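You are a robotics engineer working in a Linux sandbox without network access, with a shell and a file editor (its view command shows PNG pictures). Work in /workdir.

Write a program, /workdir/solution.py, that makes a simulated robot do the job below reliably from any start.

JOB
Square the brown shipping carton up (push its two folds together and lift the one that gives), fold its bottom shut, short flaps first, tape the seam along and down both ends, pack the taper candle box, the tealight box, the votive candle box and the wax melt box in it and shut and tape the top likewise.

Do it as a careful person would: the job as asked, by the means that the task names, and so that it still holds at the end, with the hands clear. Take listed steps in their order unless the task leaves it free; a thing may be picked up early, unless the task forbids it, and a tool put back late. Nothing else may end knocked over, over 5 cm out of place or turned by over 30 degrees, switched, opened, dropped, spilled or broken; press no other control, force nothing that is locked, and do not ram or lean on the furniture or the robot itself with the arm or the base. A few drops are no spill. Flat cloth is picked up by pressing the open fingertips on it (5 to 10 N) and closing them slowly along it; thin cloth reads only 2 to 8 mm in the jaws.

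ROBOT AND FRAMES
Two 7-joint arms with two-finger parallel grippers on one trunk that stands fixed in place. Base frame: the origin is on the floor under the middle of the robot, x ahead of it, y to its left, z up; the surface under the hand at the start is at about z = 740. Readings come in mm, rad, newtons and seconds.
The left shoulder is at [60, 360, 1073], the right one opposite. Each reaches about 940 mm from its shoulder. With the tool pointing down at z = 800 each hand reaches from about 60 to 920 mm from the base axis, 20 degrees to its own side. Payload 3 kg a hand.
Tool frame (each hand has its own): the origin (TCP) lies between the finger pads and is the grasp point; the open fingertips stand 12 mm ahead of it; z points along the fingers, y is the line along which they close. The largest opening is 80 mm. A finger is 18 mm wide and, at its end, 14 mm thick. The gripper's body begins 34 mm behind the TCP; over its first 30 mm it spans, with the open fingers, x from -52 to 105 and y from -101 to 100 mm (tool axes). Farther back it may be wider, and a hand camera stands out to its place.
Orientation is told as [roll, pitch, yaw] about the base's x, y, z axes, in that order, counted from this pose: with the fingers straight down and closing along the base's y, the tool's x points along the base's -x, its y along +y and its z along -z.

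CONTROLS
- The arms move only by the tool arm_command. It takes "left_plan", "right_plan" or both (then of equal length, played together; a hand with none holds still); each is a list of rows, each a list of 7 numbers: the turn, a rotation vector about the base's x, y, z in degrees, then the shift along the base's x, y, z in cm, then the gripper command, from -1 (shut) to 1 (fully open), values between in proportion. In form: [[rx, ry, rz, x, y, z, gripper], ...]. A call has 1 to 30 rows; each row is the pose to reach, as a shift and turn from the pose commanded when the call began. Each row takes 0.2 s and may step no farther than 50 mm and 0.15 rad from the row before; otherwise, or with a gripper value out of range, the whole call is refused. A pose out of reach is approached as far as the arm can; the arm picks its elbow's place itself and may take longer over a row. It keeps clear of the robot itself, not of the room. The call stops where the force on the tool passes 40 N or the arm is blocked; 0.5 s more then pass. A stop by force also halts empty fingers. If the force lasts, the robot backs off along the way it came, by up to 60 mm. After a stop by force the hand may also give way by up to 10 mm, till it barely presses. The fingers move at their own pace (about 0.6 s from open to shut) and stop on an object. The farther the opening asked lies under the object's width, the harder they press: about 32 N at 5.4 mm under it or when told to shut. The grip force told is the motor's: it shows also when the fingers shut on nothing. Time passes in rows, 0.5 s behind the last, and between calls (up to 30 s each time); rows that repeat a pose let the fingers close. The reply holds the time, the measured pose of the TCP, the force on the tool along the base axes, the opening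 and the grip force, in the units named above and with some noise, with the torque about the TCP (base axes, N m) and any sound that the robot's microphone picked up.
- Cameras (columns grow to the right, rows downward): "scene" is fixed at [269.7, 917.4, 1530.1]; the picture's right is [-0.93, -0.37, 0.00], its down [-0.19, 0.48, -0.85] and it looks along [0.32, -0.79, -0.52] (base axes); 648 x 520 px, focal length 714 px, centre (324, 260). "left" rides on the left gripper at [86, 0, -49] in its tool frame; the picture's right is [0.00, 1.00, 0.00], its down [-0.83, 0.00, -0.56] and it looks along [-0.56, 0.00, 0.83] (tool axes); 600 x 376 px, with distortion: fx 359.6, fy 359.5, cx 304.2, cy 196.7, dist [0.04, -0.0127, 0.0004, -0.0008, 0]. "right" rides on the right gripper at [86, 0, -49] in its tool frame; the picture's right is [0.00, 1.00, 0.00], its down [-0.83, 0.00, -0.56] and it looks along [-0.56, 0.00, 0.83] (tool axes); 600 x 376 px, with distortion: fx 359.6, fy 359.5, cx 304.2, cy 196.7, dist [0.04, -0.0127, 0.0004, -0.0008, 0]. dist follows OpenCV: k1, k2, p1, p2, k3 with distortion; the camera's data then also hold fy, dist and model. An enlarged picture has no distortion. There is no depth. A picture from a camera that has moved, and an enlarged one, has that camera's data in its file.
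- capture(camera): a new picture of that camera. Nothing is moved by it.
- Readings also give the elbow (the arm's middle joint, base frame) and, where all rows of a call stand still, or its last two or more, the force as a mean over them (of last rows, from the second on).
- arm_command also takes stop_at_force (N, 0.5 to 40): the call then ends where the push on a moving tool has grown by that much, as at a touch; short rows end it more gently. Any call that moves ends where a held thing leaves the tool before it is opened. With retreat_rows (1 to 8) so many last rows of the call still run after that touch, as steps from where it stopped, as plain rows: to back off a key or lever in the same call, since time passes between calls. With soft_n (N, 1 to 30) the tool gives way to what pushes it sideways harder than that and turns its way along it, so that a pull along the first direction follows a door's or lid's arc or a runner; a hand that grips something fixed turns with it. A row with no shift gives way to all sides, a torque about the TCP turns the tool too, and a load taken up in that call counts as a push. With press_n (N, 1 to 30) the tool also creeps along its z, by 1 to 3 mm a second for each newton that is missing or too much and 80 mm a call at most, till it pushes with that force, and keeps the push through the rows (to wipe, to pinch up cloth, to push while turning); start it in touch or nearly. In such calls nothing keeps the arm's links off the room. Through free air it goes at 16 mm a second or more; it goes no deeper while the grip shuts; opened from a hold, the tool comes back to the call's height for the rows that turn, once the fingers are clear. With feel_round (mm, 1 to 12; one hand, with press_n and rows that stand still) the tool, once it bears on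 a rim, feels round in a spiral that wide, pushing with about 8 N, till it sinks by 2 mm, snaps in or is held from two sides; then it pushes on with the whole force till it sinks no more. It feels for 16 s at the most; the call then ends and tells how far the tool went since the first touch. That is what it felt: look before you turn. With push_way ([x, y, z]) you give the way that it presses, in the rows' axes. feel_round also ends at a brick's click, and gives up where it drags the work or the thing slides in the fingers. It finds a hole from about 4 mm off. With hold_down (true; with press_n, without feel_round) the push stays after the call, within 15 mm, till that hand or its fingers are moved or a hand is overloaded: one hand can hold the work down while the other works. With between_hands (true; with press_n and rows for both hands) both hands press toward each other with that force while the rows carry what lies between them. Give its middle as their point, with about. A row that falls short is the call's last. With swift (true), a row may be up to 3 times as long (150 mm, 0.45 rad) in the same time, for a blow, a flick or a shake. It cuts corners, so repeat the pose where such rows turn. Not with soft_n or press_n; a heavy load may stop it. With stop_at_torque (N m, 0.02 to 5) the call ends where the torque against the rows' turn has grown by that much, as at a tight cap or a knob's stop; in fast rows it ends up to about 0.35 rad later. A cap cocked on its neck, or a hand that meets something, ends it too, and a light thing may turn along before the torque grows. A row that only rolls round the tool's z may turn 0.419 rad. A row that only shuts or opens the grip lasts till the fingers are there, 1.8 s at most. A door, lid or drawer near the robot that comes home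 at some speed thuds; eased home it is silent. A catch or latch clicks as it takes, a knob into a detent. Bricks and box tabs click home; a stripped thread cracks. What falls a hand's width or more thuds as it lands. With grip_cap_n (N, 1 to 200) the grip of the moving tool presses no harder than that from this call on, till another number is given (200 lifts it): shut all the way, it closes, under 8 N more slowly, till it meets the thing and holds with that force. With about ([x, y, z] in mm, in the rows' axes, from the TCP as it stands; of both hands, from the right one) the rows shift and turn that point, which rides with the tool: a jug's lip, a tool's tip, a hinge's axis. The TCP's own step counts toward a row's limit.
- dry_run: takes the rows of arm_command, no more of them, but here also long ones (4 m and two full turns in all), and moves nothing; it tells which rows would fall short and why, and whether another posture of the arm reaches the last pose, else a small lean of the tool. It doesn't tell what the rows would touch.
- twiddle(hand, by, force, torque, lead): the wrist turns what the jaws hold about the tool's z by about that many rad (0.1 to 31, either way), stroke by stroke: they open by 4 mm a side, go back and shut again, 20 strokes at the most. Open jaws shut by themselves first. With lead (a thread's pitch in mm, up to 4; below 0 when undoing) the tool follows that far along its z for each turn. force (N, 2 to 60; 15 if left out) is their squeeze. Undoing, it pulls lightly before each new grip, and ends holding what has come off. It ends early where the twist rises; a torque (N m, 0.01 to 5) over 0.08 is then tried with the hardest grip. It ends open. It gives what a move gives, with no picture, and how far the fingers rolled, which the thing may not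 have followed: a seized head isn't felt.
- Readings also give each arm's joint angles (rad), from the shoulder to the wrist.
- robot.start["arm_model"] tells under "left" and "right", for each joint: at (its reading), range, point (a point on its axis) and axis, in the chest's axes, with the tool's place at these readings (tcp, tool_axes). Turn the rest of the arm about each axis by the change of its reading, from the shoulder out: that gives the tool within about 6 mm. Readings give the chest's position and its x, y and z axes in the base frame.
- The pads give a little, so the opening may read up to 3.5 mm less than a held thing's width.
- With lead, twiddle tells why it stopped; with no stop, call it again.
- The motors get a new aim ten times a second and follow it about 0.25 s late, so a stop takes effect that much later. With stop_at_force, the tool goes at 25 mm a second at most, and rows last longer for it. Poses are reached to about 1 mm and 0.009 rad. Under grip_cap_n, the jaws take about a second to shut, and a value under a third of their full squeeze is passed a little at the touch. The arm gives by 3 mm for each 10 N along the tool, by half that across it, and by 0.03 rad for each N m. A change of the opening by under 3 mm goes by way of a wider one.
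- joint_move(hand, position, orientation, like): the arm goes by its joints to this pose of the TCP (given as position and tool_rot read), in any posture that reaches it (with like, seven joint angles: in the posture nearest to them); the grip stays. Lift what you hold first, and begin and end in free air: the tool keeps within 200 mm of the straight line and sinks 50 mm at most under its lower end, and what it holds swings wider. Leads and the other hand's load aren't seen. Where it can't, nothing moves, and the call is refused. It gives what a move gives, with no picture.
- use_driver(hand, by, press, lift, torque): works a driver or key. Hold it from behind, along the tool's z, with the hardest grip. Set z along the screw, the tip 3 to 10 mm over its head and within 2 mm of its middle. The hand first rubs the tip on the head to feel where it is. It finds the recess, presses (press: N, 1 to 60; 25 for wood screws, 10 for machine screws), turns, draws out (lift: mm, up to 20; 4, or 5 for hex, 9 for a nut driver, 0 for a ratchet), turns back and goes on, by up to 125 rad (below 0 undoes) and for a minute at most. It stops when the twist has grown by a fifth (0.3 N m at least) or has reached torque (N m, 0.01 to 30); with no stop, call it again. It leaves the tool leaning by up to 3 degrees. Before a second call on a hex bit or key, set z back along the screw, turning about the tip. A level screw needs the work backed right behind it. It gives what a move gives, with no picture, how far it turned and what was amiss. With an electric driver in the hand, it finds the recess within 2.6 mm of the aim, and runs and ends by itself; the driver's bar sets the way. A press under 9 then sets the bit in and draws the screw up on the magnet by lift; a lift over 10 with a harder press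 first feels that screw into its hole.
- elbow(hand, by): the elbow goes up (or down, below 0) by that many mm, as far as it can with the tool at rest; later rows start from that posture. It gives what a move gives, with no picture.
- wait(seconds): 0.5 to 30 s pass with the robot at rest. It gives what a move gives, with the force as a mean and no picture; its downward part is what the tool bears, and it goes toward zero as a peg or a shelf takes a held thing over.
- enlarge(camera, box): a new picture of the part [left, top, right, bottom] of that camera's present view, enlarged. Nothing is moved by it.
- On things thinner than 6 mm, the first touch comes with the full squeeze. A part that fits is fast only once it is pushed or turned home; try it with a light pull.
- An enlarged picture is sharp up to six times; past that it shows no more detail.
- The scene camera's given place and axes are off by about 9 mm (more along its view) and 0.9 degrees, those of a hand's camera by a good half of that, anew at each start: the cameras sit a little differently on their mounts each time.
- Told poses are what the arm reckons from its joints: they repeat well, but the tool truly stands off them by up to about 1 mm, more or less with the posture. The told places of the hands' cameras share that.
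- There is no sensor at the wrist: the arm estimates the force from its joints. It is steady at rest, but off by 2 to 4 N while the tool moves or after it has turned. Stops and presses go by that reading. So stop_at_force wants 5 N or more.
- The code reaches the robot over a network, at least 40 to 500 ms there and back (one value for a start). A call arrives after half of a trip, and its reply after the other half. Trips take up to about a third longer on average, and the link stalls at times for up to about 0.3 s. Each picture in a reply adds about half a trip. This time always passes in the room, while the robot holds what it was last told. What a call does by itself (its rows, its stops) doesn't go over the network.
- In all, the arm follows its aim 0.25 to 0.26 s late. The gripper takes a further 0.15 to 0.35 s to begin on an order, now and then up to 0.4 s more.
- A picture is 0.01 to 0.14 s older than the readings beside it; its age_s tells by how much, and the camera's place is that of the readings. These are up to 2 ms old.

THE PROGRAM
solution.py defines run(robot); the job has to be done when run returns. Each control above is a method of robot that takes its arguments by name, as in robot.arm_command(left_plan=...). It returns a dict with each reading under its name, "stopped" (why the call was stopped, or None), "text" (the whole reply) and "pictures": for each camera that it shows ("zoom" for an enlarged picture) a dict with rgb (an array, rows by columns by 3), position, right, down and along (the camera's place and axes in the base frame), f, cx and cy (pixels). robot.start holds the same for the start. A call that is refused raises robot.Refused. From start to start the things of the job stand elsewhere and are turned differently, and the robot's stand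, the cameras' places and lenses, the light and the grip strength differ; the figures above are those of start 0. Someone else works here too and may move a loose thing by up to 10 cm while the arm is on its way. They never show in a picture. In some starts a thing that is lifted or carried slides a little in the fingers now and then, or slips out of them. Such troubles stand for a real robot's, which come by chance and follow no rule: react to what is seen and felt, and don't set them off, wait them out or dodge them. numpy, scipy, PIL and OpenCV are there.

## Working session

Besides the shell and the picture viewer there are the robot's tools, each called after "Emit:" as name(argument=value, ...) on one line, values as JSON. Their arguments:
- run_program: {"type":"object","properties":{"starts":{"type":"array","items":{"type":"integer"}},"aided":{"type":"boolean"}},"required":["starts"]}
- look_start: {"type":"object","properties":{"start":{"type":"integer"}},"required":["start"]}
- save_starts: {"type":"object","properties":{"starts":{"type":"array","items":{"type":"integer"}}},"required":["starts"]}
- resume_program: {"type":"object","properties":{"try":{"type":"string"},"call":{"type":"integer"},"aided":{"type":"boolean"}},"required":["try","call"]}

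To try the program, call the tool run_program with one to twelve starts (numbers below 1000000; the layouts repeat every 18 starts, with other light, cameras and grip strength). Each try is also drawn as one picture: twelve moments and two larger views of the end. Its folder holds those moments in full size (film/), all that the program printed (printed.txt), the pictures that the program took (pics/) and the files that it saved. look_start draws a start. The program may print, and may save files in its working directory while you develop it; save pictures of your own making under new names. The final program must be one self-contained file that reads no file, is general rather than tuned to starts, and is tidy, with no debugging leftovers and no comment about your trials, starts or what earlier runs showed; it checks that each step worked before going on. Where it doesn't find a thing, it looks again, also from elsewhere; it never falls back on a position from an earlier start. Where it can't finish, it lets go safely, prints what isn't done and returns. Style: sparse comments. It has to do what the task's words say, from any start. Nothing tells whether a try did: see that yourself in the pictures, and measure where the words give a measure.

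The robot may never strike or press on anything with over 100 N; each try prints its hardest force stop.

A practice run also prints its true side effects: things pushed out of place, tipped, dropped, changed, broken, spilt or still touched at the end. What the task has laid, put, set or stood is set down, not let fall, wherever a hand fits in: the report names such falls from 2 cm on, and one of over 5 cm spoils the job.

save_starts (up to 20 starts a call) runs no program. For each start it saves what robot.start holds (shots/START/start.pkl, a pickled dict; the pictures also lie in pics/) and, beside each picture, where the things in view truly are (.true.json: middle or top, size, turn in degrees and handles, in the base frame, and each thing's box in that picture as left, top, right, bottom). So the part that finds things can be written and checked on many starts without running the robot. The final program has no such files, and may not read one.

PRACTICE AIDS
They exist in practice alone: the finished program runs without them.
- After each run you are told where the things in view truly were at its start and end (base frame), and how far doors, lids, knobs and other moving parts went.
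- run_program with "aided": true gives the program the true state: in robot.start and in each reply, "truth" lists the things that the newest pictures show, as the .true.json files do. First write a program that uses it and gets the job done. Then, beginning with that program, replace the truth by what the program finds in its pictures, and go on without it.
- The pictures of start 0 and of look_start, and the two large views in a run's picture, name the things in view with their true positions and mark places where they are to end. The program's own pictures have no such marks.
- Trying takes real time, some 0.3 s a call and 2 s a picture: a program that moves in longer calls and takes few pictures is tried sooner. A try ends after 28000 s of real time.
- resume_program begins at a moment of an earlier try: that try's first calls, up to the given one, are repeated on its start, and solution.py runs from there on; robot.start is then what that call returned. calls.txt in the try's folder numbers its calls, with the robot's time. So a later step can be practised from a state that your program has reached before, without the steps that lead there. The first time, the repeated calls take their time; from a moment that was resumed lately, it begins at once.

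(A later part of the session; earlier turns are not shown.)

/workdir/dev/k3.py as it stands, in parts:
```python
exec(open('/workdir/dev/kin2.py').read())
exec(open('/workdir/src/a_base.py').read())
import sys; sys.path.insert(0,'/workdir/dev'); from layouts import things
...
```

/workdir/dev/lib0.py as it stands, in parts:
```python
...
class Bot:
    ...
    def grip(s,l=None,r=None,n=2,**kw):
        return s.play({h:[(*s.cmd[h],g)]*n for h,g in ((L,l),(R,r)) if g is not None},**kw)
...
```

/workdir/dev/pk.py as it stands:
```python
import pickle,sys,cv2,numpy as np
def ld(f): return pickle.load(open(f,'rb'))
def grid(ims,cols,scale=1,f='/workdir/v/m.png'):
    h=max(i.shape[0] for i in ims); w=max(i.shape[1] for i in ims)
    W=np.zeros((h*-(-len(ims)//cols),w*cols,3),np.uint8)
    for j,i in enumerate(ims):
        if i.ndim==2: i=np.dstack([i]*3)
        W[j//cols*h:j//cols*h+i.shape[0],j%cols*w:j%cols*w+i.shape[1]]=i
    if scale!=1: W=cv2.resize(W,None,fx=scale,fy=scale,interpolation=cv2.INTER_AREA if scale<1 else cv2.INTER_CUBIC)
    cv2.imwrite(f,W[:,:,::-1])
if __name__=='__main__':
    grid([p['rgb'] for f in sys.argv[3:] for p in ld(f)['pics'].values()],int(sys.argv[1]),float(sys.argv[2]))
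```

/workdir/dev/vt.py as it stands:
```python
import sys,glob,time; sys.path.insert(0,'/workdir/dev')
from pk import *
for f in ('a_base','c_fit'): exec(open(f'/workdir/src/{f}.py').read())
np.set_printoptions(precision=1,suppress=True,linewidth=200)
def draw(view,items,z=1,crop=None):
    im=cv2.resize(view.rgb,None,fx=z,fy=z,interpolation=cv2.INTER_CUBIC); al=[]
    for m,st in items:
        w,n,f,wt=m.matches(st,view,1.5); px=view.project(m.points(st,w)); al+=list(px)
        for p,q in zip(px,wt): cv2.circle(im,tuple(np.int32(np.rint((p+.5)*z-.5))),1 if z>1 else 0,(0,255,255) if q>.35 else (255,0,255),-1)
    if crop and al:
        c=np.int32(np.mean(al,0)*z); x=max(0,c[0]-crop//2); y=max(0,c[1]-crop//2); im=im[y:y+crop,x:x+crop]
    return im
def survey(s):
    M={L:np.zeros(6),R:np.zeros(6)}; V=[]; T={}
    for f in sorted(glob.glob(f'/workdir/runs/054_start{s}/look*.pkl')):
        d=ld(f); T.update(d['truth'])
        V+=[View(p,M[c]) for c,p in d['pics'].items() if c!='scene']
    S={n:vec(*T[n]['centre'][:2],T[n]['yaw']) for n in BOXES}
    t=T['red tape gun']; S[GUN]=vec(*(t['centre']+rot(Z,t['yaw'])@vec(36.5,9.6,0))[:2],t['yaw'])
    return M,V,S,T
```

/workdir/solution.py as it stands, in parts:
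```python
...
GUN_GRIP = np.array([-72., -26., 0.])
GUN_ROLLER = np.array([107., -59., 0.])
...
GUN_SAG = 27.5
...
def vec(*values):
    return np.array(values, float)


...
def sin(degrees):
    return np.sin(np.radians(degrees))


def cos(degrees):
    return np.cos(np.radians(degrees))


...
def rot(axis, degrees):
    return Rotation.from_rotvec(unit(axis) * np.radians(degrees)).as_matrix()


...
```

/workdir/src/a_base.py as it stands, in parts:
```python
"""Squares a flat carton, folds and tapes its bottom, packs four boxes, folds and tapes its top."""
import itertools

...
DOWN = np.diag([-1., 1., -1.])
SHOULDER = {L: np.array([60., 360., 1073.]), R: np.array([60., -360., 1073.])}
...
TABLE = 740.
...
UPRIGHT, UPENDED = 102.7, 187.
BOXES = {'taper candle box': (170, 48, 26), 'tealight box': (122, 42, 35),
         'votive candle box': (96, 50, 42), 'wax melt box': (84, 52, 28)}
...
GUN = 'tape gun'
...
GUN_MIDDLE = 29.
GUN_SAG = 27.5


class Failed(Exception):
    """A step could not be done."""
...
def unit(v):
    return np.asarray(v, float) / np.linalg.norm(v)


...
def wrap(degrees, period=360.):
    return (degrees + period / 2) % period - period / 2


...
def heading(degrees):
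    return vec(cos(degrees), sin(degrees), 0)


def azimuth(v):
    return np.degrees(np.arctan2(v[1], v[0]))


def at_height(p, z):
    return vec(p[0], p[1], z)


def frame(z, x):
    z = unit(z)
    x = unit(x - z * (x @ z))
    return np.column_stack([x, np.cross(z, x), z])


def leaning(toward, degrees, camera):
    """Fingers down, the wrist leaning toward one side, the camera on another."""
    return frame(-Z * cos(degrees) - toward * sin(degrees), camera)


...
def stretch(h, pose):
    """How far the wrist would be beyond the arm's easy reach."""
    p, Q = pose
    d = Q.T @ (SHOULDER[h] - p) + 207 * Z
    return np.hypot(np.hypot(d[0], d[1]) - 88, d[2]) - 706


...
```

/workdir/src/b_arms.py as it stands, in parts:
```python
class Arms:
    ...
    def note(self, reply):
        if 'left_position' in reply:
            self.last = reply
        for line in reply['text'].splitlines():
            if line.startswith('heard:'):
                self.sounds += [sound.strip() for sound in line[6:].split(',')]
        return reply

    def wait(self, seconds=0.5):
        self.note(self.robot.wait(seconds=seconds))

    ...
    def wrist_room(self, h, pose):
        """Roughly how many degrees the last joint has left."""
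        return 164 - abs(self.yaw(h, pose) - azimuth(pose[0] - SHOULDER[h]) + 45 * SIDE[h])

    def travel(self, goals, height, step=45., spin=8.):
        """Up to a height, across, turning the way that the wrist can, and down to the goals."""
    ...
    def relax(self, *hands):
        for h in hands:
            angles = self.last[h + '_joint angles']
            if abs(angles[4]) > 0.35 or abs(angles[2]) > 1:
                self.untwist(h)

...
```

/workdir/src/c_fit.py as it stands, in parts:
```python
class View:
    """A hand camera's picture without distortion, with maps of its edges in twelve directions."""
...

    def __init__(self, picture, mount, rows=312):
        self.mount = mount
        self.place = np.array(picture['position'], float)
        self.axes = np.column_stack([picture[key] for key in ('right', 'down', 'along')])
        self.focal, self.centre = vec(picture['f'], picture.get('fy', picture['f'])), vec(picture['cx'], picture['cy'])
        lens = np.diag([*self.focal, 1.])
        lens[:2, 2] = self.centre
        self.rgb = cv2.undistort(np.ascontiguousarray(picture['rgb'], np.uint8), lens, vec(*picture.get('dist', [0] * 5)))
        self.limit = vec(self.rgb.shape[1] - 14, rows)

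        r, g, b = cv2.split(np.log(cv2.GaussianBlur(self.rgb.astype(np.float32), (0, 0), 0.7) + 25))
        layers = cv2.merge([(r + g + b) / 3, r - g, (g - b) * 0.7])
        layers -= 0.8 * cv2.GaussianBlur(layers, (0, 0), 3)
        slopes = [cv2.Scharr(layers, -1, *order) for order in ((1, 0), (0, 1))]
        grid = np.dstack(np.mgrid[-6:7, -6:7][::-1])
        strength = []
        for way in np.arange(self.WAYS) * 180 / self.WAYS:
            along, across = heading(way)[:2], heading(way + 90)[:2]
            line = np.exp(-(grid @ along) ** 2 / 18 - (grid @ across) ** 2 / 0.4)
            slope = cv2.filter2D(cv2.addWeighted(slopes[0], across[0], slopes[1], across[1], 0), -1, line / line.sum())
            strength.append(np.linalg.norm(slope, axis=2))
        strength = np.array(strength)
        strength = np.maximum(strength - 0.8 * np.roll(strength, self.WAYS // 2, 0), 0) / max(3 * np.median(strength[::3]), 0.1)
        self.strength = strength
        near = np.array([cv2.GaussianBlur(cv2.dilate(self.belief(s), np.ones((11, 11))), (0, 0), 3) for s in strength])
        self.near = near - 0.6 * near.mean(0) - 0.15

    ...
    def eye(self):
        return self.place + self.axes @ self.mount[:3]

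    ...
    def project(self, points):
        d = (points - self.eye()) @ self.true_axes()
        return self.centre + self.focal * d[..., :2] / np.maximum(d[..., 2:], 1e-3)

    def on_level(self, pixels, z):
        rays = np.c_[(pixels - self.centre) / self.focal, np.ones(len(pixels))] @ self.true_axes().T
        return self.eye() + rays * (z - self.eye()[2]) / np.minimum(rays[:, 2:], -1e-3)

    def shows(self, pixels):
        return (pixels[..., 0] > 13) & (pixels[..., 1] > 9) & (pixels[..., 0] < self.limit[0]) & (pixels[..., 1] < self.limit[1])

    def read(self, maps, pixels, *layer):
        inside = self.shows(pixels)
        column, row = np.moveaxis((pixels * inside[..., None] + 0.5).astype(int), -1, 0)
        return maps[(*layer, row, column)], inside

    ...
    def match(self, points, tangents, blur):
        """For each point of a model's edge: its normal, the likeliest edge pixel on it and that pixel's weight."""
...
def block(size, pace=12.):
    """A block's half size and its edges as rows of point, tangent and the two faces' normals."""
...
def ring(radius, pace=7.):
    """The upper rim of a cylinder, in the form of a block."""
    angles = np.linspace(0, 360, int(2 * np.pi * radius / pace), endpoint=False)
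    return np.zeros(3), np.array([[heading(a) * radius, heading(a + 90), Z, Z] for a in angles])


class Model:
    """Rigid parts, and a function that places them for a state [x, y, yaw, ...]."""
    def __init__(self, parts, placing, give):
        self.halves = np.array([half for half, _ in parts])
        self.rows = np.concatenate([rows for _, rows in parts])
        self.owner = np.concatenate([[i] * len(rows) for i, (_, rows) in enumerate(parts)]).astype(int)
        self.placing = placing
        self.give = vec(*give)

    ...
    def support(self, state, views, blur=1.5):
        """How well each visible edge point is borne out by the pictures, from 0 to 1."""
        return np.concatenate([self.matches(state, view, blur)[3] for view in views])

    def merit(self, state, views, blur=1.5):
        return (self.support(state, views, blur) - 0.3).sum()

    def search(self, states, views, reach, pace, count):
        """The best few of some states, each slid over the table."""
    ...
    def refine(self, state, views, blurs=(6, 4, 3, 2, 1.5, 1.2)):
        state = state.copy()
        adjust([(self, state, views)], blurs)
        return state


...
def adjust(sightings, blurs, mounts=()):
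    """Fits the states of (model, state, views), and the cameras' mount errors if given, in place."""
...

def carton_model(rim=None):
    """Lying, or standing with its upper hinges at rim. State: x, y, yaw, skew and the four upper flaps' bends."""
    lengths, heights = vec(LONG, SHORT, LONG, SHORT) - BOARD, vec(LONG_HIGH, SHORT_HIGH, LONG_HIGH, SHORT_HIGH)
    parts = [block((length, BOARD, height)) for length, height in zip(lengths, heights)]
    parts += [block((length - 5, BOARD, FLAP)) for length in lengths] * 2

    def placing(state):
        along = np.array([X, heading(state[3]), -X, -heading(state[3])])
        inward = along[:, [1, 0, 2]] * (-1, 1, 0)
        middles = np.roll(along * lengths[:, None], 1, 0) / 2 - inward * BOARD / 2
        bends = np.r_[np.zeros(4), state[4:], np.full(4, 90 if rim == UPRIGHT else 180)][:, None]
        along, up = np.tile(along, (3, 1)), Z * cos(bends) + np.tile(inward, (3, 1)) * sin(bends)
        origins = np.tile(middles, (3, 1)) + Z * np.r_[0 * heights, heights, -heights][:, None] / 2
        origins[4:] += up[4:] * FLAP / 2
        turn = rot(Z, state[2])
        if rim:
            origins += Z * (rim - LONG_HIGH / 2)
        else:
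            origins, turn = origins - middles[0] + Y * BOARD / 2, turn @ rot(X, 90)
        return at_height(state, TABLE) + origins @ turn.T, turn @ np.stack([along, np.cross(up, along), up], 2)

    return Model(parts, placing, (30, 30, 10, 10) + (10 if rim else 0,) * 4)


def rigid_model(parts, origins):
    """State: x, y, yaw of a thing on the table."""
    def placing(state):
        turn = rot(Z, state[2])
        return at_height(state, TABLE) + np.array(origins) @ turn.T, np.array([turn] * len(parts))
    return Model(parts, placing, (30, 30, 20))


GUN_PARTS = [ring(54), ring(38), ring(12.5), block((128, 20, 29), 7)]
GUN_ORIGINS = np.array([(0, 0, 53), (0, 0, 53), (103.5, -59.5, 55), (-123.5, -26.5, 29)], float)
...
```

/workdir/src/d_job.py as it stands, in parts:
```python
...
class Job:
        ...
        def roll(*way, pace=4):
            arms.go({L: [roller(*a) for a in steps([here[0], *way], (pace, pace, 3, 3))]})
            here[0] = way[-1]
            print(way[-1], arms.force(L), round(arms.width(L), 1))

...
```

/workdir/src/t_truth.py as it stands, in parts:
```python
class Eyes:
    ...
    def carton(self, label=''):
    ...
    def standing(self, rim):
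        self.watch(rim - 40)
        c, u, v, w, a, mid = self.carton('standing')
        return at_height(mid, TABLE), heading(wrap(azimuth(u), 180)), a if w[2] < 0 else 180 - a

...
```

View /workdir/v/m.png

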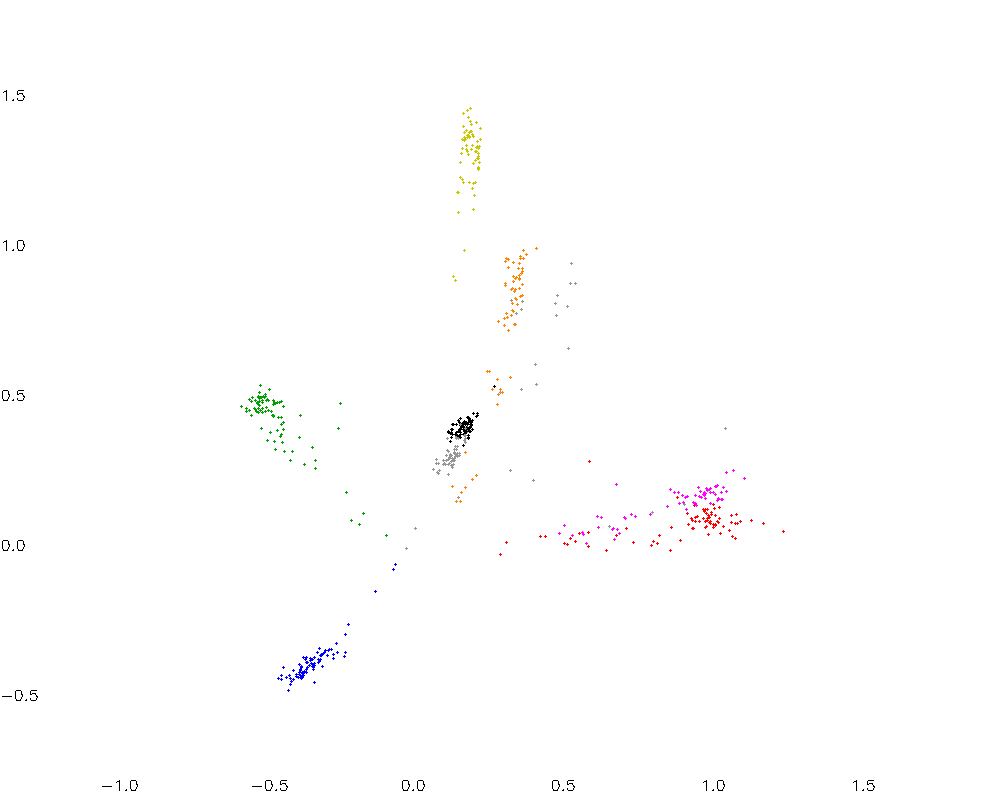

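```bash
cd /workdir && python3 - <<'E'
s=open('src/c_fit.py').read()
s=s.replace("def __init__(self, picture, mount, rows=312):","def __init__(self, picture, mount, shrink=1):")
s=s.replace("""        self.limit = vec(self.rgb.shape[1] - 14, rows)
""","""        if shrink > 1:
            self.rgb = cv2.resize(self.rgb, None, fx=1 / shrink, fy=1 / shrink, interpolation=cv2.INTER_AREA)
            self.focal, self.centre = self.focal / shrink, (self.centre + 0.5) / shrink - 0.5
        height, width = self.rgb.shape[:2]
        above_fingers = self.centre[1] + 0.31 * self.focal[1]
        self.window = 4 + vec(9, 6) / shrink, vec(width - 5 - 9 / shrink, min(above_fingers, height - 9))

        r, g, b = cv2.split(np.log(cv2.GaussianBlur(self.rgb.astype(np.float32), (0, 0), 1) + 8))
        self.tint = np.dstack([r - g, g - b])
""")
s=s.replace("return (pixels[..., 0] > 13) & (pixels[..., 1] > 9) & (pixels[..., 0] < self.limit[0]) & (pixels[..., 1] < self.limit[1])",
"""(left, top), (right, bottom) = self.window
        return (pixels[..., 0] > left) & (pixels[..., 1] > top) & (pixels[..., 0] < right) & (pixels[..., 1] < bottom)

    def coloured(self, colour):
        a, b = cv2.split(self.tint)
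        return {'red': (a > 0.28) & (b < 0.45 * a), 'blue': (a < -0.12) & (b < -0.14),
                'green': (a < -0.15) & (b > 0.05), 'yellow': (b > 0.8) & (a < 0.24 * b) & (a > 0)}[colour]

    def blobs(self, colour, z):
        \"\"\"Where patches of a colour would lie if they were at that height.\"\"\"
        mask = cv2.morphologyEx(self.coloured(colour).astype(np.uint8), cv2.MORPH_CLOSE, np.ones((5, 5)))
        _, _, stats, middles = cv2.connectedComponentsWithStats(mask)
        return self.on_level(middles[1:][stats[1:, cv2.CC_STAT_AREA] > 120], z)""")
s=s[:s.index("GUN_PARTS =")]+'''def box_model(size):
    return rigid_model([block(size, 7)], [(0, 0, size[2] / 2)])


def held_turn(state):
    return rot(Z, state[2]) @ rot(Y, state[4]) @ rot(X, state[5])


def held_placing(state):
    """The rims of the held gun's roll and hub. State: x, y, yaw, z, pitch, roll, off its place in a true grip."""
    turn = held_turn(state)
    return state[[0, 1, 3]] + np.outer((24, 24, 25, 29), turn[:, 2]), np.array([turn] * 4)


CARTON = {rim: carton_model(rim) for rim in (None, UPRIGHT, UPENDED)}
LYING_GUN = rigid_model([ring(54), ring(38), ring(12.5), block((128, 20, 29), 7)],
                        [(0, 0, 53), (0, 0, 53), (103.5, -59.5, 55), (-123.5, -26.5, 29)])
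HELD_GUN = Model([ring(radius, 2) for radius in (54, 38, 36, 14)], held_placing, (9, 9, 0, 9, 9, 3))
'''
open('src/c_fit.py','w').write(s)
exec(open('/workdir/dev/vt.py').read())
GUN_TOOL = frame(vec(sin(GUN_SAG), 0, -cos(GUN_SAG)), X)
M={'left': vec(-3.1,  1.2,  3.3, -0.3,  0.2,  0.5), 'right': vec(-4.5,  1.7, -8.8,  0.2, -0.2, -0.5)}
d=ld('runs/046_start4/look_161_held.pkl'); v=View(d['pics'][L],M[L]); p,Q=d['poses'][L]
G=GUN_TOOL@Q.T; v.place=G@(v.place-p)+GUN_GRIP; v.axes=G@v.axes; print(v.eye())
U,V=np.meshgrid(np.arange(-65,15,.1),np.arange(-65,35,.1)); m=v.project(np.dstack([U,V,0*U+24])).astype(np.float32)
im=cv2.remap(v.rgb,m[...,0],m[...,1],1)
for r in (54,38,36,14): cv2.circle(im,(650,650),r*10,(0,255,255),1)
d=ld('runs/052_start4/look_408_gun.pkl'); v=View(d['pics'][L],M[L]); t=d['truth']['red tape gun']
st=LYING_GUN.refine(vec(*(t['centre']+rot(Z,t['yaw'])@vec(36.5,9.6,0))[:2],t['yaw']),[v]); print(st,t['centre'],t['yaw'],t.get('size'),t.get('foot_top_z'))
m=v.project(np.dstack([U,V,0*U+53])@rot(Z,st[2]).T+at_height(st,740)).astype(np.float32); im2=cv2.remap(v.rgb,m[...,0],m[...,1],2)
for r in (54,38,36,14): cv2.circle(im2,(650,650),r*10,(0,255,255),1)
grid([im,im2],2,.7)
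E
```

```text
[-22.4 -23.   79.6]
[771.7 232.5 -80.5] [755.0, 266.0, 769.0] -81.0 [307.0, 125.0, 58.0] [740.0, 798.0]
```

View /workdir/v/m.png

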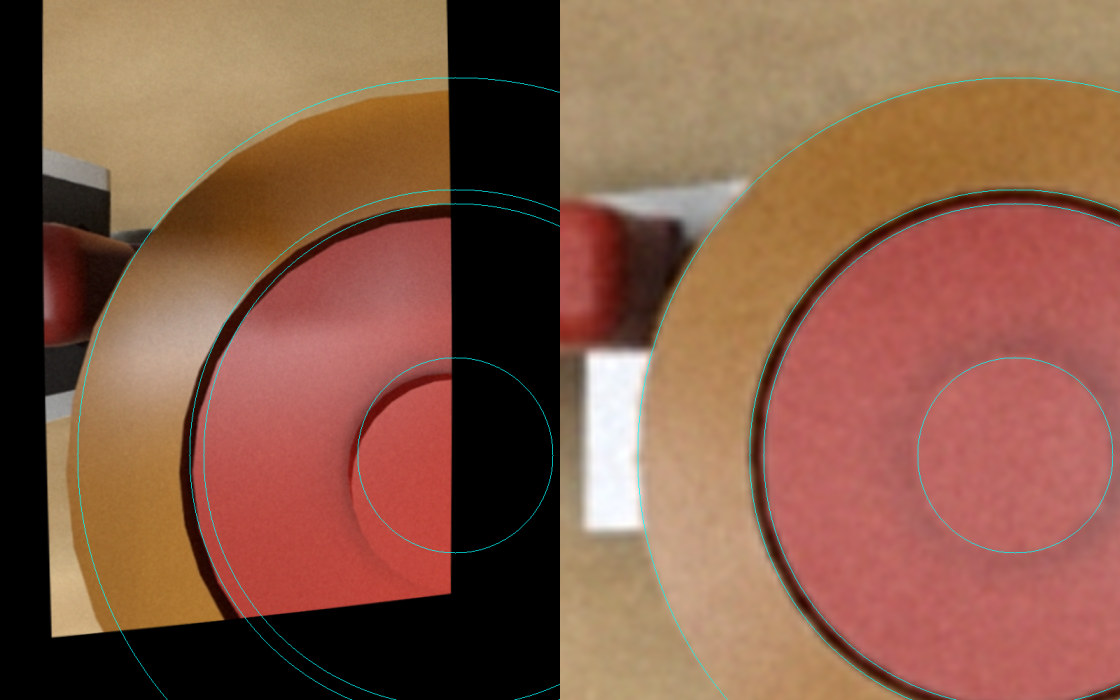

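```bash
cd /workdir && cat > /tmp/t1.py <<'E'
exec(open('/workdir/dev/vt.py').read())
GUN_TOOL = frame(vec(sin(GUN_SAG), 0, -cos(GUN_SAG)), X)
M={'left': vec(-3.1,  1.2,  3.3, -0.3,  0.2,  0.5), 'right': vec(-4.5,  1.7, -8.8,  0.2, -0.2, -0.5)}
ims=[]
def pl(st):
    t=held_turn(st); return st[[0,1,3]]+np.outer(vec(24,24,25,29)+np.r_[0,st[6:]],t[:,2]),np.array([t]*4)
H2=Model([ring(r,2) for r in (54,38,36,14)],pl,(9,9,0,9,3,1,.3,1,1))
for f in sorted(glob.glob('runs/0*/look*held.pkl')):
    d=ld(f); v=View(d['pics'][L],M[L],3); p,Q=d['poses'][L]
    G=GUN_TOOL@Q.T; v.place=G@(v.place-p)+GUN_GRIP; v.axes=G@v.axes
    c=HELD_GUN.search([vec(0,0,0,z,-z*.77,0) for z in range(-15,16,3)],[v],16,2,3)
    st=max([HELD_GUN.refine(x,[v],(5,4,3,3,2,2,1.5,1.5,1,1)) for x in c],key=lambda x:HELD_GUN.merit(x,[v]))
    t=d['truth'].get('red tape gun')
    at=lambda q:st[[0,1,3]]+held_turn(st)@q-q
    print(f[5:8],f[-12:-9],st,HELD_GUN.support(st,[v]).mean().round(2),'c',at(vec(-36.5,-9.6,0)),(G@(t['centre']-p)+GUN_GRIP+vec(36.5,9.6,0),t.get('tilt')) if t else '','roller z',at(GUN_ROLLER)[2].round(),H2.refine(np.r_[st,0,0,0],[v],(2,1.5,1,1,1))[6:])
    ims.append(draw(v,[(HELD_GUN,st)],2))
grid(ims,5,.8)
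E
python3 /tmp/t1.py
```

```text
046 161 [-1.6  2.   0.  -0.9  0.7 -0.6] 0.96 c [-1.6  2.  -0.3] (array([-0.4,  1. , -0.6]), 0) roller z -1.0 [-0.1  0.1 -0.6]
046 165 [-1.6  0.6  0.  -0.8  0.9 -0.8] 0.98 c [-1.6  0.6 -0.1] (array([-1.2,  0.6, -1.8]), 90) roller z -2.0 [-0.  -0.  -0.5]
047 165 [-1.4  0.4  0.  -0.9  0.9 -0.8] 0.97 c [-1.4  0.4 -0.2] (array([-1.1,  0.5, -1.9]), 90) roller z -2.0 [-0.  -0.1 -0.5]
047 173 [-1.3  0.6  0.  -0.5  0.7 -0.7] 0.98 c [-1.3  0.6  0. ] (array([-0.8,  1. , -1.3]), 90) roller z -1.0 [-0.  -0.1 -0.6]
047 181 [ 4.2  0.7  0.   5.6 -3.  -1. ] 0.98 c [4.2 0.7 3.8] (array([5.2, 0.5, 2.9]), 87) roller z 12.0 [-0.  -0.1 -0.6]
048 165 [-1.4  0.4  0.  -0.9  0.8 -0.8] 0.98 c [-1.4  0.4 -0.2] (array([-1.1,  0.5, -1.9]), 90) roller z -2.0 [-0.  -0.  -0.5]
048 173 [-1.2  1.1  0.  -0.5  0.7 -0.7] 0.98 c [-1.2  1.1 -0. ] (array([-0.6,  0.3, -0.9]), 90) roller z -1.0 [-0.  -0.1 -0.6]
048 183 [ 2.4  1.2  0.   3.1 -1.5 -0.9] 0.98 c [2.4 1.2 2.3] (array([3. , 0.7, 0.8]), 88) roller z 7.0 [-0.  -0.  -0.5]
048 210 [ 3.2 -3.2  0.   2.8 -0.2  0.3] 0.97 c [ 3.2 -3.2  2.6] (array([ 4.1, -2.1,  1.4]), 89) roller z 3.0 [-0.1  0.1 -0.7]
052 414 [-1.7  1.9  0.  -0.4  0.4 -0.7] 0.96 c [-1.7  1.9 -0. ] (array([-0.9,  1.1, -0.4]), 0) roller z -0.0 [-0.1  0.2 -0.6]
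052 418 [-1.3  0.5  0.  -0.   0.7 -0.8] 0.97 c [-1.3  0.5  0.5] (array([-0.8, -0.5, -1.1]), 90) roller z -0.0 [-0.  -0.1 -0.6]
052 431 [-1.4  0.9  0.  -0.3  0.8 -0.7] 0.97 c [-1.4  0.9  0.3] (array([-0.9,  1. , -1.3]), 90) roller z -1.0 [-0.  -0.  -0.6]
052 440 [ 2.5  0.8  0.   1.8 -0.3 -0.9] 0.98 c [2.5 0.8 1.8] (array([3.1, 0.6, 0.1]), 89) roller z 3.0 [-0.   0.1 -0.6]
052 471 [ 7.7 -1.7  0.   2.9  0.  -0.3] 0.97 c [ 7.7 -1.7  3. ] (array([ 8.8, -0.3,  1.4]), 89) roller z 3.0 [-0.   0.1 -0.5]
053 165 [-1.4  0.4  0.  -0.9  0.8 -0.8] 0.98 c [-1.4  0.4 -0.2] (array([-1.1,  0.5, -1.9]), 90) roller z -2.0 [-0.  -0.  -0.5]
053 175 [-1.5  0.8  0.  -0.6  0.7 -0.8] 0.98 c [-1.5  0.8 -0. ] (array([-0.7,  1.1, -1.4]), 90) roller z -1.0 [-0.  -0.1 -0.6]
053 192 [ 3.7  0.9  0.   6.1 -3.7 -1.2] 0.97 c [3.8 0.9 4. ] (array([4.3, 0.6, 3.3]), 86) roller z 14.0 [-0.  -0.1 -0.6]
053 209 [  7.1 -13.6   0.   14.4  -7.8   2.3] 0.98 c [  7.5 -13.6   9. ] (array([ 7.7, -7.5,  7. ]), 88) roller z 26.0 [-0.1 -0.2 -0.5]
053 226 [ 9.7 -1.2  0.   9.1 -4.5 -0.2] 0.98 c [ 9.8 -1.2  6.3] (array([10.7, -1.2,  4.4]), 85) roller z 17.0 [-0.1  0.   0. ]
```

View /workdir/v/m.png

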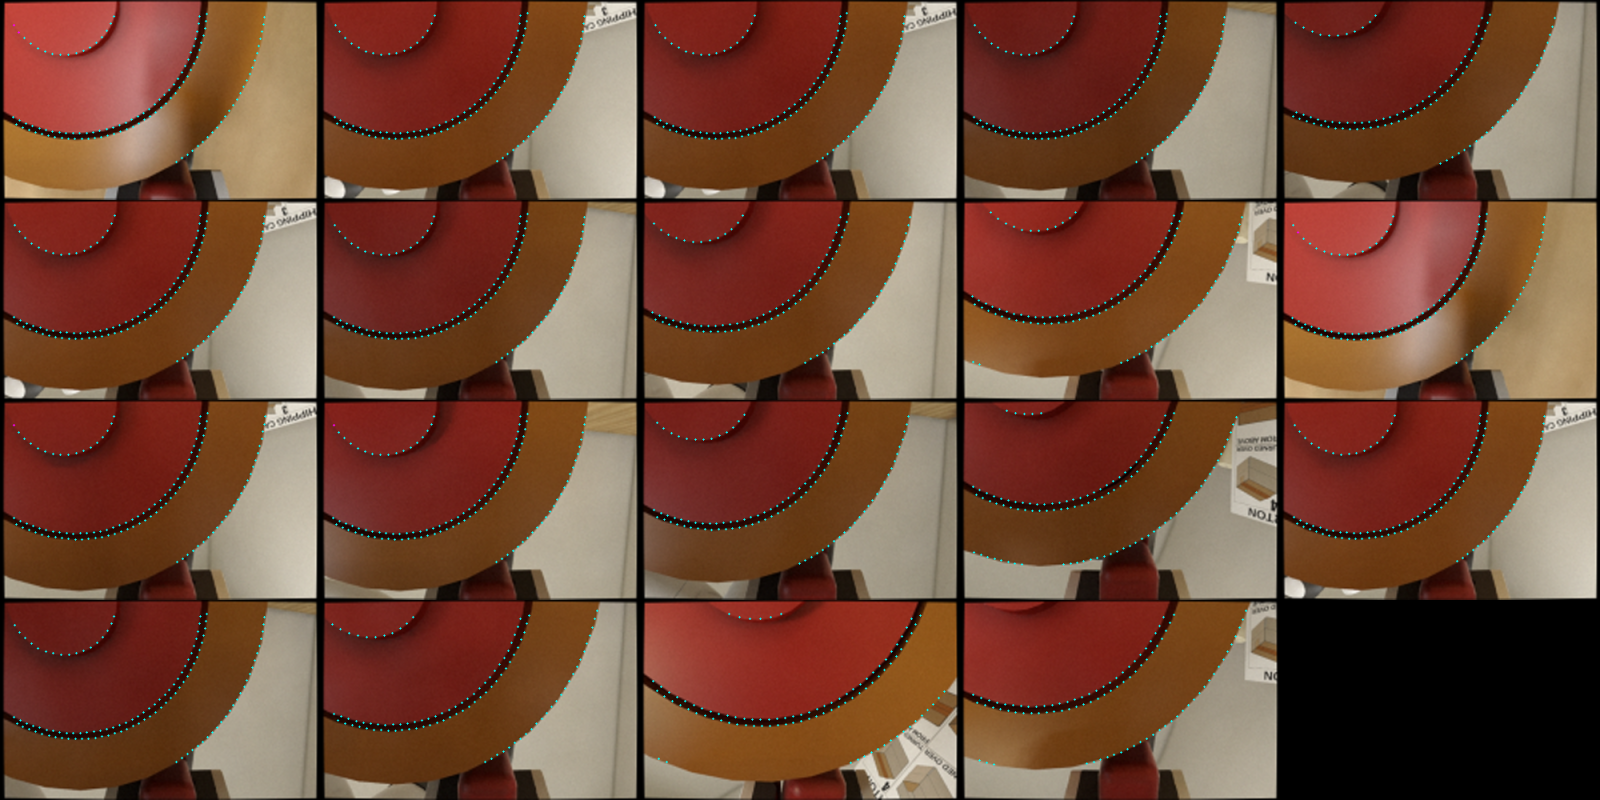

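```bash
cd /workdir
python3 - <<'E'
s=open('src/c_fit.py').read()
s=s.replace("def carton_model(rim=None):","def carton_model(rim=None, skew_give=10):").replace("(30, 30, 10, 10) + (10","(30, 30, 10, skew_give) + (10")
s=s.replace("CARTON = {rim: carton_model(rim) for rim in (None, UPRIGHT, UPENDED)}","FLAT_CARTON, LYING_CARTON = carton_model(skew_give=0), carton_model()\nSTANDING_CARTON = {rim: carton_model(rim) for rim in (UPRIGHT, UPENDED)}")
s=s.replace("(24, 24, 25, 29)","(24, 24, 25, 28.5)").replace("def box_model","@functools.cache\ndef box_model")
open('src/c_fit.py','w').write(s)
s=open('src/a_base.py').read()
s=s.replace("import itertools","import functools\nimport itertools")
s=s.replace("GUN_SAG = 27.5\n","GUN_SAG = 27.5\nCOLOURS = {**dict(zip(BOXES, ('red', 'blue', 'green', 'yellow'))), GUN: 'red'}\n")
s=s.replace('''def leaning(''','''GUN_TOOL = frame(vec(sin(GUN_SAG), 0, -cos(GUN_SAG)), X)


def leaning(''')
open('src/a_base.py','w').write(s)
E
cat > src/c_eyes.py <<'E'


class Eyes:
    """Finds the things with the hand cameras and keeps where each was last seen."""

    SURVEY = [{L: (vec(760, 230, TABLE), 50, 20, 400), R: (vec(620, -380, TABLE), -60, 25, 420)},
              {L: (vec(620, 180, TABLE), -20, 34, 520), R: (vec(720, -280, TABLE), 5, 30, 500)},
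              {L: (vec(600, 50, TABLE), -90, 42, 500), R: (vec(560, -50, TABLE), 90, 42, 500)},
              {L: (vec(520, 130, TABLE), -170, 25, 480), R: (vec(520, -220, TABLE), 170, 25, 480)}]
    FLAP_STAGES = [(0, 0, 0, 0), (0, 61, 0, 61), (0, 75, 42, 75), (42, 85, 42, 85), (90, 90, 90, 90)]

    def __init__(self, robot, arms):
        self.robot, self.arms = robot, arms
        self.mounts = {h: np.zeros(6) for h in (L, R)}
        self.places, self.sizes = {}, dict(BOXES)
        self.carton_model, self.carton = FLAT_CARTON, None
        self.edge, self.wall = None, -np.inf

    def look(self, *hands, shrink=1):
        self.arms.wait()
        return [View(self.arms.note(self.robot.capture(camera=h))['pictures'][h], self.mounts[h], shrink) for h in hands]

    def viewpoint(self, h, target, bearing, slope, distance):
        """An easy pose from which the camera looks at a target, as nearly along the bearing as may be."""
        def pose(turn, nearer):
            Q = rot(Z, bearing + turn) @ rot(Y, 34 - slope + nearer) @ DOWN
            return target - Q @ (distance * vec(-0.56, 0, 0.83) + vec(86, 0, -49)), Q

        def cost(change):
            p, Q = pose(*change)
            wrist = p - 200 * Q[:, 2]
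            folded = (330 if h == L else 470) - np.linalg.norm((p - SHOULDER[h])[:2])
            excess = vec(3 * stretch(h, (p, Q)) + 30, 2 * (30 - self.arms.wrist_room(h, (p, Q))), folded,
                         self.wall + 150 - min(p[1], wrist[1]), 290 - min(p[0], wrist[0]))
            return abs(change[0]) + 3 * abs(change[1]) + np.maximum(excess, 0).sum()
        return pose(*min(itertools.product(range(-180, 180, 10), (0, 10, 20, -10, -20)), key=cost))

    def look_at(self, sights, height=1080):
        self.arms.travel({h: self.viewpoint(h, *sight) for h, sight in sights.items()}, height)
        return self.look(*sights)

    def survey(self):
        """Finds everything from several sides, and with that how the cameras really sit on the hands."""
        views = [view for sights in self.SURVEY for view in self.look_at(sights, 1040)]
        self.work_out(views)

    def work_out(self, views):
        states = FLAT_CARTON.search([vec(530, 60, yaw, 0, 0, 0, 0, 0) for yaw in range(-180, 180, 5)], views[2:], 240, 12, 6)
        self.carton = max((FLAT_CARTON.refine(state, views, (8, 6, 4, 4)) for state in states),
                          key=lambda state: FLAT_CARTON.merit(state, views, 4))
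        for name in COLOURS:
            self.locate(name, views, 5)
        sightings = [(FLAT_CARTON, self.carton, views)] + [(self.model(name), state, views) for name, state in self.places.items()]
        adjust(sightings, (12, 10, 8, 8, 6, 6, 5, 4, 4, 3, 3, 2, 2, 1.5, 1.2, 1.2), list(self.mounts.values()))
        if FLAT_CARTON.support(self.carton, views).mean() < 0.3:
            raise Failed('the flat carton was not found')
        self.places.clear()
        for name in COLOURS:
            self.locate(name, views)

        def line_support(start, tangent):
            points = start + np.outer(np.arange(0, 700, 14), tangent)
            return sum(((view.match(points, tangent, 2)[2] - 0.3) * view.shows(view.project(points))).sum() for view in views)
        self.edge = max(range(200, 560, 3), key=lambda x: line_support(vec(x, -400, TABLE), Y))
        self.wall = max(range(-750, -440, 3), key=lambda y: line_support(vec(self.edge, y, TABLE), X))

    # Boxes and gun

    def model(self, name):
        return LYING_GUN if name == GUN else box_model(self.sizes[name])

    def locate(self, name, views, blur=1.5):
        """Takes a box's or the gun's place on the table from pictures, if they show it well."""
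        spots = []
        for p in np.concatenate([view.blobs(COLOURS[name], TABLE + 35) for view in views]):
            if 200 < p[0] < 1100 and abs(p[1]) < 750 and all(np.linalg.norm(p - q) > 40 for q in spots):
                spots.append(p)
        if name == GUN:
            kinds = [(None, LYING_GUN, [heading(a) * 25 + Z * 54 for a in range(0, 360, 90)])]
        else:
            length, width, height = BOXES[name]
            kinds = [(size, box_model(size), size * np.array(list(itertools.product((-0.44, 0.44), (-0.3, 0.3), [1]))))
                     for size in ((length, width, height), (length, height, width))]
        found = []
        for size, model, painted in kinds:
            for spot in spots:
                turned = [vec(*spot[:2], yaw) for yaw in range(-180, 0 if size else 180, 9)]
                for state in model.search(turned, views, 49, 7, 2):
                    state = model.refine(state, views, np.maximum((6, 4, 3, 2, 1.5, 1.5), blur))
                    support = model.support(state, views, blur)
                    paint = at_height(state, TABLE) + painted @ rot(Z, state[2]).T
                    if len(support) > 30 and support.mean() > 0.62 and any(
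                            np.all(view.read(view.coloured(COLOURS[name]), view.project(paint)), 0).sum() >= 3 for view in views):
                        found.append((support.mean(), state, size))
            if any(support > 0.78 for support, _, _ in found):
                break
        if found:
            _, self.places[name], self.sizes[name] = max(found, key=lambda f: f[0])
        return bool(found)

    def find(self, name, h, height):
        """A close look at a thing, then wider ones until it is found."""
        sights = [sights[h] for sights in self.SURVEY]
        if name in self.places:
            place = at_height(self.places[name], TABLE + 30)
            bearing = self.places[name][2] + 180 if name == GUN else azimuth(place - SHOULDER[h]) + 30
            sights = [(place, bearing, 10 if name == GUN else 30, 340), (place, bearing - 70, 25, 450)] + sights
        for sight in sights:
            if self.locate(name, self.look_at({h: sight}, height)):
                return self.places[name]
        raise Failed(f'the {name} was not found')

    def held_gun(self):
        """How the gun lies in the left hand, from the rims of its roll."""
        view, = self.look(L, shrink=3)
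        p, Q = self.arms.pose(L)
        view.place, view.axes = GUN_TOOL @ Q.T @ (view.place - p) + GUN_GRIP, GUN_TOOL @ Q.T @ view.axes
        guesses = [vec(0, 0, 0, z, -0.77 * z, 0) for z in range(-24, 19, 3)]
        states = [HELD_GUN.refine(state, [view], (5, 4, 3, 3, 2, 2, 1.5, 1.5, 1, 1))
                  for state in HELD_GUN.search(guesses, [view], 24, 2, 4)]
        state = max(states, key=lambda state: HELD_GUN.merit(state, [view]))
        support = HELD_GUN.support(state, [view])
        if len(support) < 40 or support.mean() < 0.6:
            raise Failed('the tape gun is not in the hand')
        return state

    # Carton

    def fit_carton(self, views, rim, wide):
        x, y, yaw = self.carton[:3]
        yaws = yaw + np.arange(-180 if wide else -30, 180 if wide else 31, 5)
        if rim:
            shapes = [(90, *bends) for bends in self.FLAP_STAGES] + [(skew, 0, 0, 0, 0) for skew in (62, 71, 80, 100, 109, 118)]
            kinds = [(STANDING_CARTON[rim], shapes)]
            yaws = yaws[np.abs(yaws - yaw) <= 90]
        else:
            kinds = [(FLAT_CARTON, [(0,) * 5]), (LYING_CARTON, [(skew, 0, 0, 0, 0) for skew in range(10, 91, 8)])]
        found = []
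        for model, shapes in kinds:
            guesses = [vec(x, y, yaw, *shape) for yaw in yaws for shape in shapes]
            for state in model.search(guesses, views, 200 if wide else 50, 10, 4):
                state = model.refine(state, views, (8, 6, 5, 4, 3, 3))
                if model is not LYING_CARTON or state[3] > 6:
                    found.append((model.merit(state, views, 3), model, state))
        _, model, state = max(found, key=lambda f: f[0])
        if rim:
            for flap in (4, 6, 5, 7):
                bent = [np.r_[state[:flap], bend, state[flap + 1:]] for bend in (state[flap], *range(-30, 116, 5))]
                state = max(bent, key=lambda s: model.merit(s, views, 3) - abs(s[flap] - state[flap]) / 10)
        state = model.refine(state, views, (3, 3, 2, 2, 1.5, 1.2))
        support = model.support(state, views)
        if len(support) < 150 or support.mean() < 0.42:
            return False
        self.carton_model, self.carton = model, state
        return True

    def see_carton(self, rim=None):
        """The carton's middle, its long direction, its skew and its upper flaps' bends; lying if no rim is given."""
        for turn, slope, distance in ((0, 38, 480), (-35, 30, 520), (25, 40, 520)):
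            target = at_height(self.carton, TABLE + (rim - 40 if rim else 85 * sin(self.carton[3])))
            if not rim:
                target += heading(self.carton[2]) * 85 * cos(self.carton[3])
            views = self.look_at({L: (target, turn - 35, slope, distance), R: (target, turn + 145, slope, distance)})
            self.arms.relax(L, R)
            if self.fit_carton(views, rim, False) or self.fit_carton(views, rim, True):
                for name in list(self.places):
                    self.locate(name, views)
                return at_height(self.carton, TABLE), heading(self.carton[2]), self.carton[3], self.carton[4:].copy()
        raise Failed('the carton was not found')

    def confirm(self, *hands, name=None):
        """A last look before touching the carton or a named thing, in case it was moved meanwhile."""
        views = self.look(*hands, shrink=2)
        model, state = (self.model(name), self.places[name]) if name else (self.carton_model, self.carton)
        support = model.support(state, views, 3)
        if len(support) > 10 and support.mean() < 0.4:
            raise Failed(f'the {name or "carton"} was moved')

    def tape_cover(self, views, points, across):
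        """For each point on the seam, whether a picture shows tape there that differs from the card beside it."""
        covered = np.zeros(len(points), bool)
        for view in views:
            lanes = points[:, None] + np.outer((-62, -54, 54, 62, -8, -4, 0, 4, 8), across)
            tint, inside = view.read(view.tint, view.project(lanes))
            middle = np.median(tint[:, 4:], 1)
            unlike = np.min([np.linalg.norm(middle - tint[:, side].mean(1), axis=1) for side in ([0, 1], [2, 3])], 0)
            covered |= inside.all(1) & (unlike > 0.13)
        return covered
E
sed -i "s/for f in ('a_base','c_fit')/for f in ('a_base','b_arms','c_fit','c_eyes')/" dev/vt.py
cat >> dev/vt.py <<'E'
def true_carton(T,rim):
    us=[sg*np.array(T[f'C {n} flap']['axis']) for n,sg in (('front bottom',-1),('front top',1),('back bottom',1),('back top',-1)) if f'C {n} flap' in T]
    ws=[];a=None
    for n in ('left','right','back'):
        if f'C {n} wall' in T: t=T[f'C {n} wall']; ws.append(-np.array(t['axis'])); a=t['now'] if n!='back' else 180-t['now']
    if not us or not ws or not('C' in T or 'C back wall' in T): return None
    u=unit(np.mean(us,0)); w=unit(np.mean(ws,0)); v=unit(np.cross(u,w))
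    c=np.array(T['C']['centre']) if 'C' in T else np.array(T['C back wall']['centre'])-170*(u*cos(a)+v*sin(a))-3.5*v
    if not rim: return vec(*c[:2],azimuth(u),a,0,0,0,0)
    mid=c+85*(u*cos(a)+v*sin(a))+1.75*v; yaw=wrap(azimuth(u),180); fl=[np.nan]*4
    for n,t in T.items():
        if 'flap' in n and t['pivot'][2]>TABLE+rim-20: fl[int(round((azimuth(t['pivot']-mid)-yaw+90)/90))%4]=t['now']
    return vec(*mid[:2],yaw,a if w[2]>0 else 180-a,*fl) if np.cross(u,v)[2]*w[2]>0 else vec(*mid[:2],yaw,a if w[2]<0 else 180-a,*fl)
E
python3 - <<'E'
exec(open('/workdir/dev/vt.py').read())
for s in (0,1,10,12,14,4):
    M,V,S,T=survey(s); e=Eyes(None,None); e.mounts=M; t0=time.time(); e.work_out(V)
    print(s,(e.carton-true_carton(T,None))[:3],*[np.r_[(e.places[n]-S[n])[:2],wrap((e.places[n]-S[n])[2],360 if n==GUN else 180)] if n in e.places else None for n in S],e.edge,e.wall,round(time.time()-t0))
for f in sorted(glob.glob('runs/0*/look*standing.pkl')):
    d=ld(f); V=[View(p,M[c]) for c,p in d['pics'].items()]; rim=UPENDED if int(f[-16:-13])<250 else UPRIGHT
    t=true_carton(d['truth'],rim); e.carton=t+np.r_[np.random.uniform(-25,25,3),np.zeros(5)]; t0=time.time(); ok=e.fit_carton(V,rim,False); t1=time.time()
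    e.places={}
    print(f[5:8],f[-16:-13],ok,e.carton-t,e.carton[4:].round(),e.carton_model.support(e.carton,V).mean().round(2),[int(e.locate(n,V)) for n in COLOURS],round(t1-t0,1),round(time.time()-t1,1))
E
```

```text
0 [-0.7 -0.5 -0.2] [-1.1 -1.   1.3] [-2.4 -0.6 -0.6] [-0.5 -0.8 -0.6] [-1.2 -1.4 -0.8] [-0.6  0.2 -0.1] 218 -585 14
1 [ 0.5  0.7 -0.2] [-0.9  0.1 -0.4] [-0.2 -0.3  0.4] [-0.7  0.2  0.4] [-0.8 -0.3 -0.3] [-1.  -0.6  0.2] 245 -582 14
10 [ 0.5  0.5 -0.1] [1.6 0.9 0.1] [ 0.9  1.2 -0.2] [0.8 1.1 0.6] [1.6 1.9 0.4] [-0.6 -0.1  0.2] 344 -633 12
12 [ 0.8 -0.2  0.6] [ 1.  -0.1  0.1] [ 1.9 -2.2  0.1] [ 1.1 -1.2  0.3] [ 1.8 -1.2  0.4] [0.5 0.1 0.5] 341 -537 20
14 [-0.   0.4  0.3] [0.4 0.2 0.2] [-1.8  0.4 -0. ] [-0.7  1.5  0.6] [-1.7  2.   0.3] None 392 -531 14
4 [ 0.4  0.8 -0.1] [-0.6 -1.2  0.1] [ 0.3 -0.6  0.2] [ 0.1 -0.2  0.6] [ 0.2 -1.2  0.1] [ 0.7 -0.3  0.3] 341 -537 16
046 121 True [-0.2 -0.3 -0.4  0.1  0.6 -0.3  0.  -0.1] [-1. 63. -1. 64.] 0.79 [0, 1, 0, 0, 1] 1.5 1.0
046 142 True [ 0.4 -0.9 -0.2 -0.1  0.7 -0.3  0.1 -6.5] [-1. 89. 45. 78.] 0.81 [0, 1, 0, 0, 1] 1.5 1.1
046 152 True [ 0.5 -0.8 -0.1 -0.1  2.5 -1.4 -0.7 -4.7] [48. 85. 39. 83.] 0.76 [1, 1, 0, 1, 1] 1.5 1.3
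048 229 True [ -0.3   0.1  -0.1  -0.2 -15.9  -6.2 -16.5  -7.7] [74. 84. 74. 82.] 0.63 [0, 1, 0, 1, 1] 1.5 1.0
048 260 True [-0.5 -0.  -0.1 -0.1  0.2 -1.9 -0.1 -0.3] [ 1. -2.  0. -0.] 0.76 [0, 1, 0, 0, 0] 1.4 1.0
050 266 True [-0.1 -0.1  0.1 -0.1  0.1 -0.1  0.3  0. ] [ 1. -0.  1.  0.] 0.73 [0, 0, 0, 0, 1] 1.5 1.2
050 289 True [-0.9  0.  -0.2 -0.2 -0.2  0.2  0.5 -0. ] [-1.  0.  1. -0.] 0.72 [0, 0, 0, 0, 1] 1.6 1.2
051 314 True [-0.  -0.5  0.2 -0.2  0.3 -0.   0.4 -0.1] [-1.  0.  1. -0.] 0.71 [0, 0, 0, 0, 1] 1.5 1.5
051 332 True [-0.1  0.   0.2 -0.1  0.1  0.1  0.3  0. ] [-1.  0.  1.  0.] 0.72 [0, 0, 0, 0, 1] 1.5 1.6
051 351 True [-0.1  0.3  0.3 -0.2  0.2 -0.1  0.  -0. ] [-1. -0.  1. -0.] 0.71 [0, 0, 0, 0, 1] 1.7 1.7
051 356 True [ 0.   0.3  0.3 -0.2  0.1 -0.   0.2  0. ] [-1.  0.  1.  0.] 0.7 [0, 0, 0, 0, 1] 1.6 1.3
052 370 True [-1.1 -0.8 -0.1 -0.1  0.1 -0.4  0.4 -0. ] [-1. 59.  1. 57.] 0.78 [0, 0, 0, 0, 1] 1.9 0.8
052 390 True [-0.7 -0.8 -0.2 -0.3  0.2 -1.2  4.  -1.1] [-1. 85. 48. 86.] 0.72 [0, 0, 0, 0, 1] 1.5 0.6
052 400 True [-0.9 -0.3 -0.2 -0.1  2.  -0.9  3.  -0.7] [48. 87. 47. 87.] 0.71 [0, 0, 0, 0, 1] 1.5 0.5
052 493 True [ -0.2  -0.4  -0.1  -0.1 -17.7  -8.2 -17.9  -7.5] [73. 82. 72. 82.] 0.63 [0, 0, 0, 0, 1] 1.5 0.5
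```

```bash
cd /workdir && python3 - <<'E'
exec(open('/workdir/dev/vt.py').read())
for s in (0,1,14):
    M,V,S,T=survey(s); e=Eyes(None,None); e.mounts=M; e.work_out(V)
    def ls(start,tangent):
        P=start+np.outer(np.arange(0,700,14),tangent)
        return sum(((v.match(P,tangent,1.2)[2]-0.5)*v.shows(v.project(P))).sum() for v in V)
    print(sorted([(round(ls(vec(x,-450,TABLE),Y)),x) for x in range(200,560,2)])[::-1][:8])
    print(sorted([(round(ls(vec(450,x,TABLE),X)),x) for x in range(-750,-440,2)])[::-1][:8])
print(S[GUN],[v.blobs('red',775)[:,:2].round().tolist() for v in V])
for st in LYING_GUN.search([vec(*S[GUN][:2]+10,y) for y in range(-180,180,9)],V,49,7,2):
    r=LYING_GUN.refine(st,V); print(st,r,LYING_GUN.support(r,V).mean())
grid([draw(v,[(LYING_GUN,S[GUN])]) for v in V],4,.7)
E
```

```text
[(13, 218), (11, 220), (9, 226), (4, 224), (4, 222), (2, 228), (-1, 216), (-2, 234)]
[(17, -584), (7, -588), (7, -590), (3, -582), (0, -710), (0, -712), (0, -714), (0, -716)]
[(12, 244), (8, 220), (7, 246), (7, 236), (7, 228), (7, 224), (6, 226), (6, 222)]
[(17, -582), (13, -588), (11, -584), (1, -586), (0, -724), (0, -726), (0, -728), (0, -730)]
[(49, 392), (13, 228), (10, 390), (10, 222), (10, 220), (8, 226), (7, 394), (-1, 232)]
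[(23, -530), (22, -536), (15, -532), (8, -538), (0, -706), (0, -708), (0, -710), (0, -712)]
[861.4 263.3 -72. ] [[[871.0, 270.0], [798.0, 362.0]], [[511.0, -323.0]], [[527.0, -253.0], [789.0, 370.0], [888.0, 264.0]], [[526.0, -304.0]], [[858.0, 249.0], [527.0, -263.0], [1155.0, -375.0]], [[541.0, -281.0], [793.0, 351.0]], [[549.0, -235.0]], [[523.0, -325.0]]]
[857.4 259.3 -72. ] [861.4 263.2 -71.7] 0.8874074209955753
[857.4 266.3  72. ] [861.7 263.2  69.2] 0.4106519308693568
```

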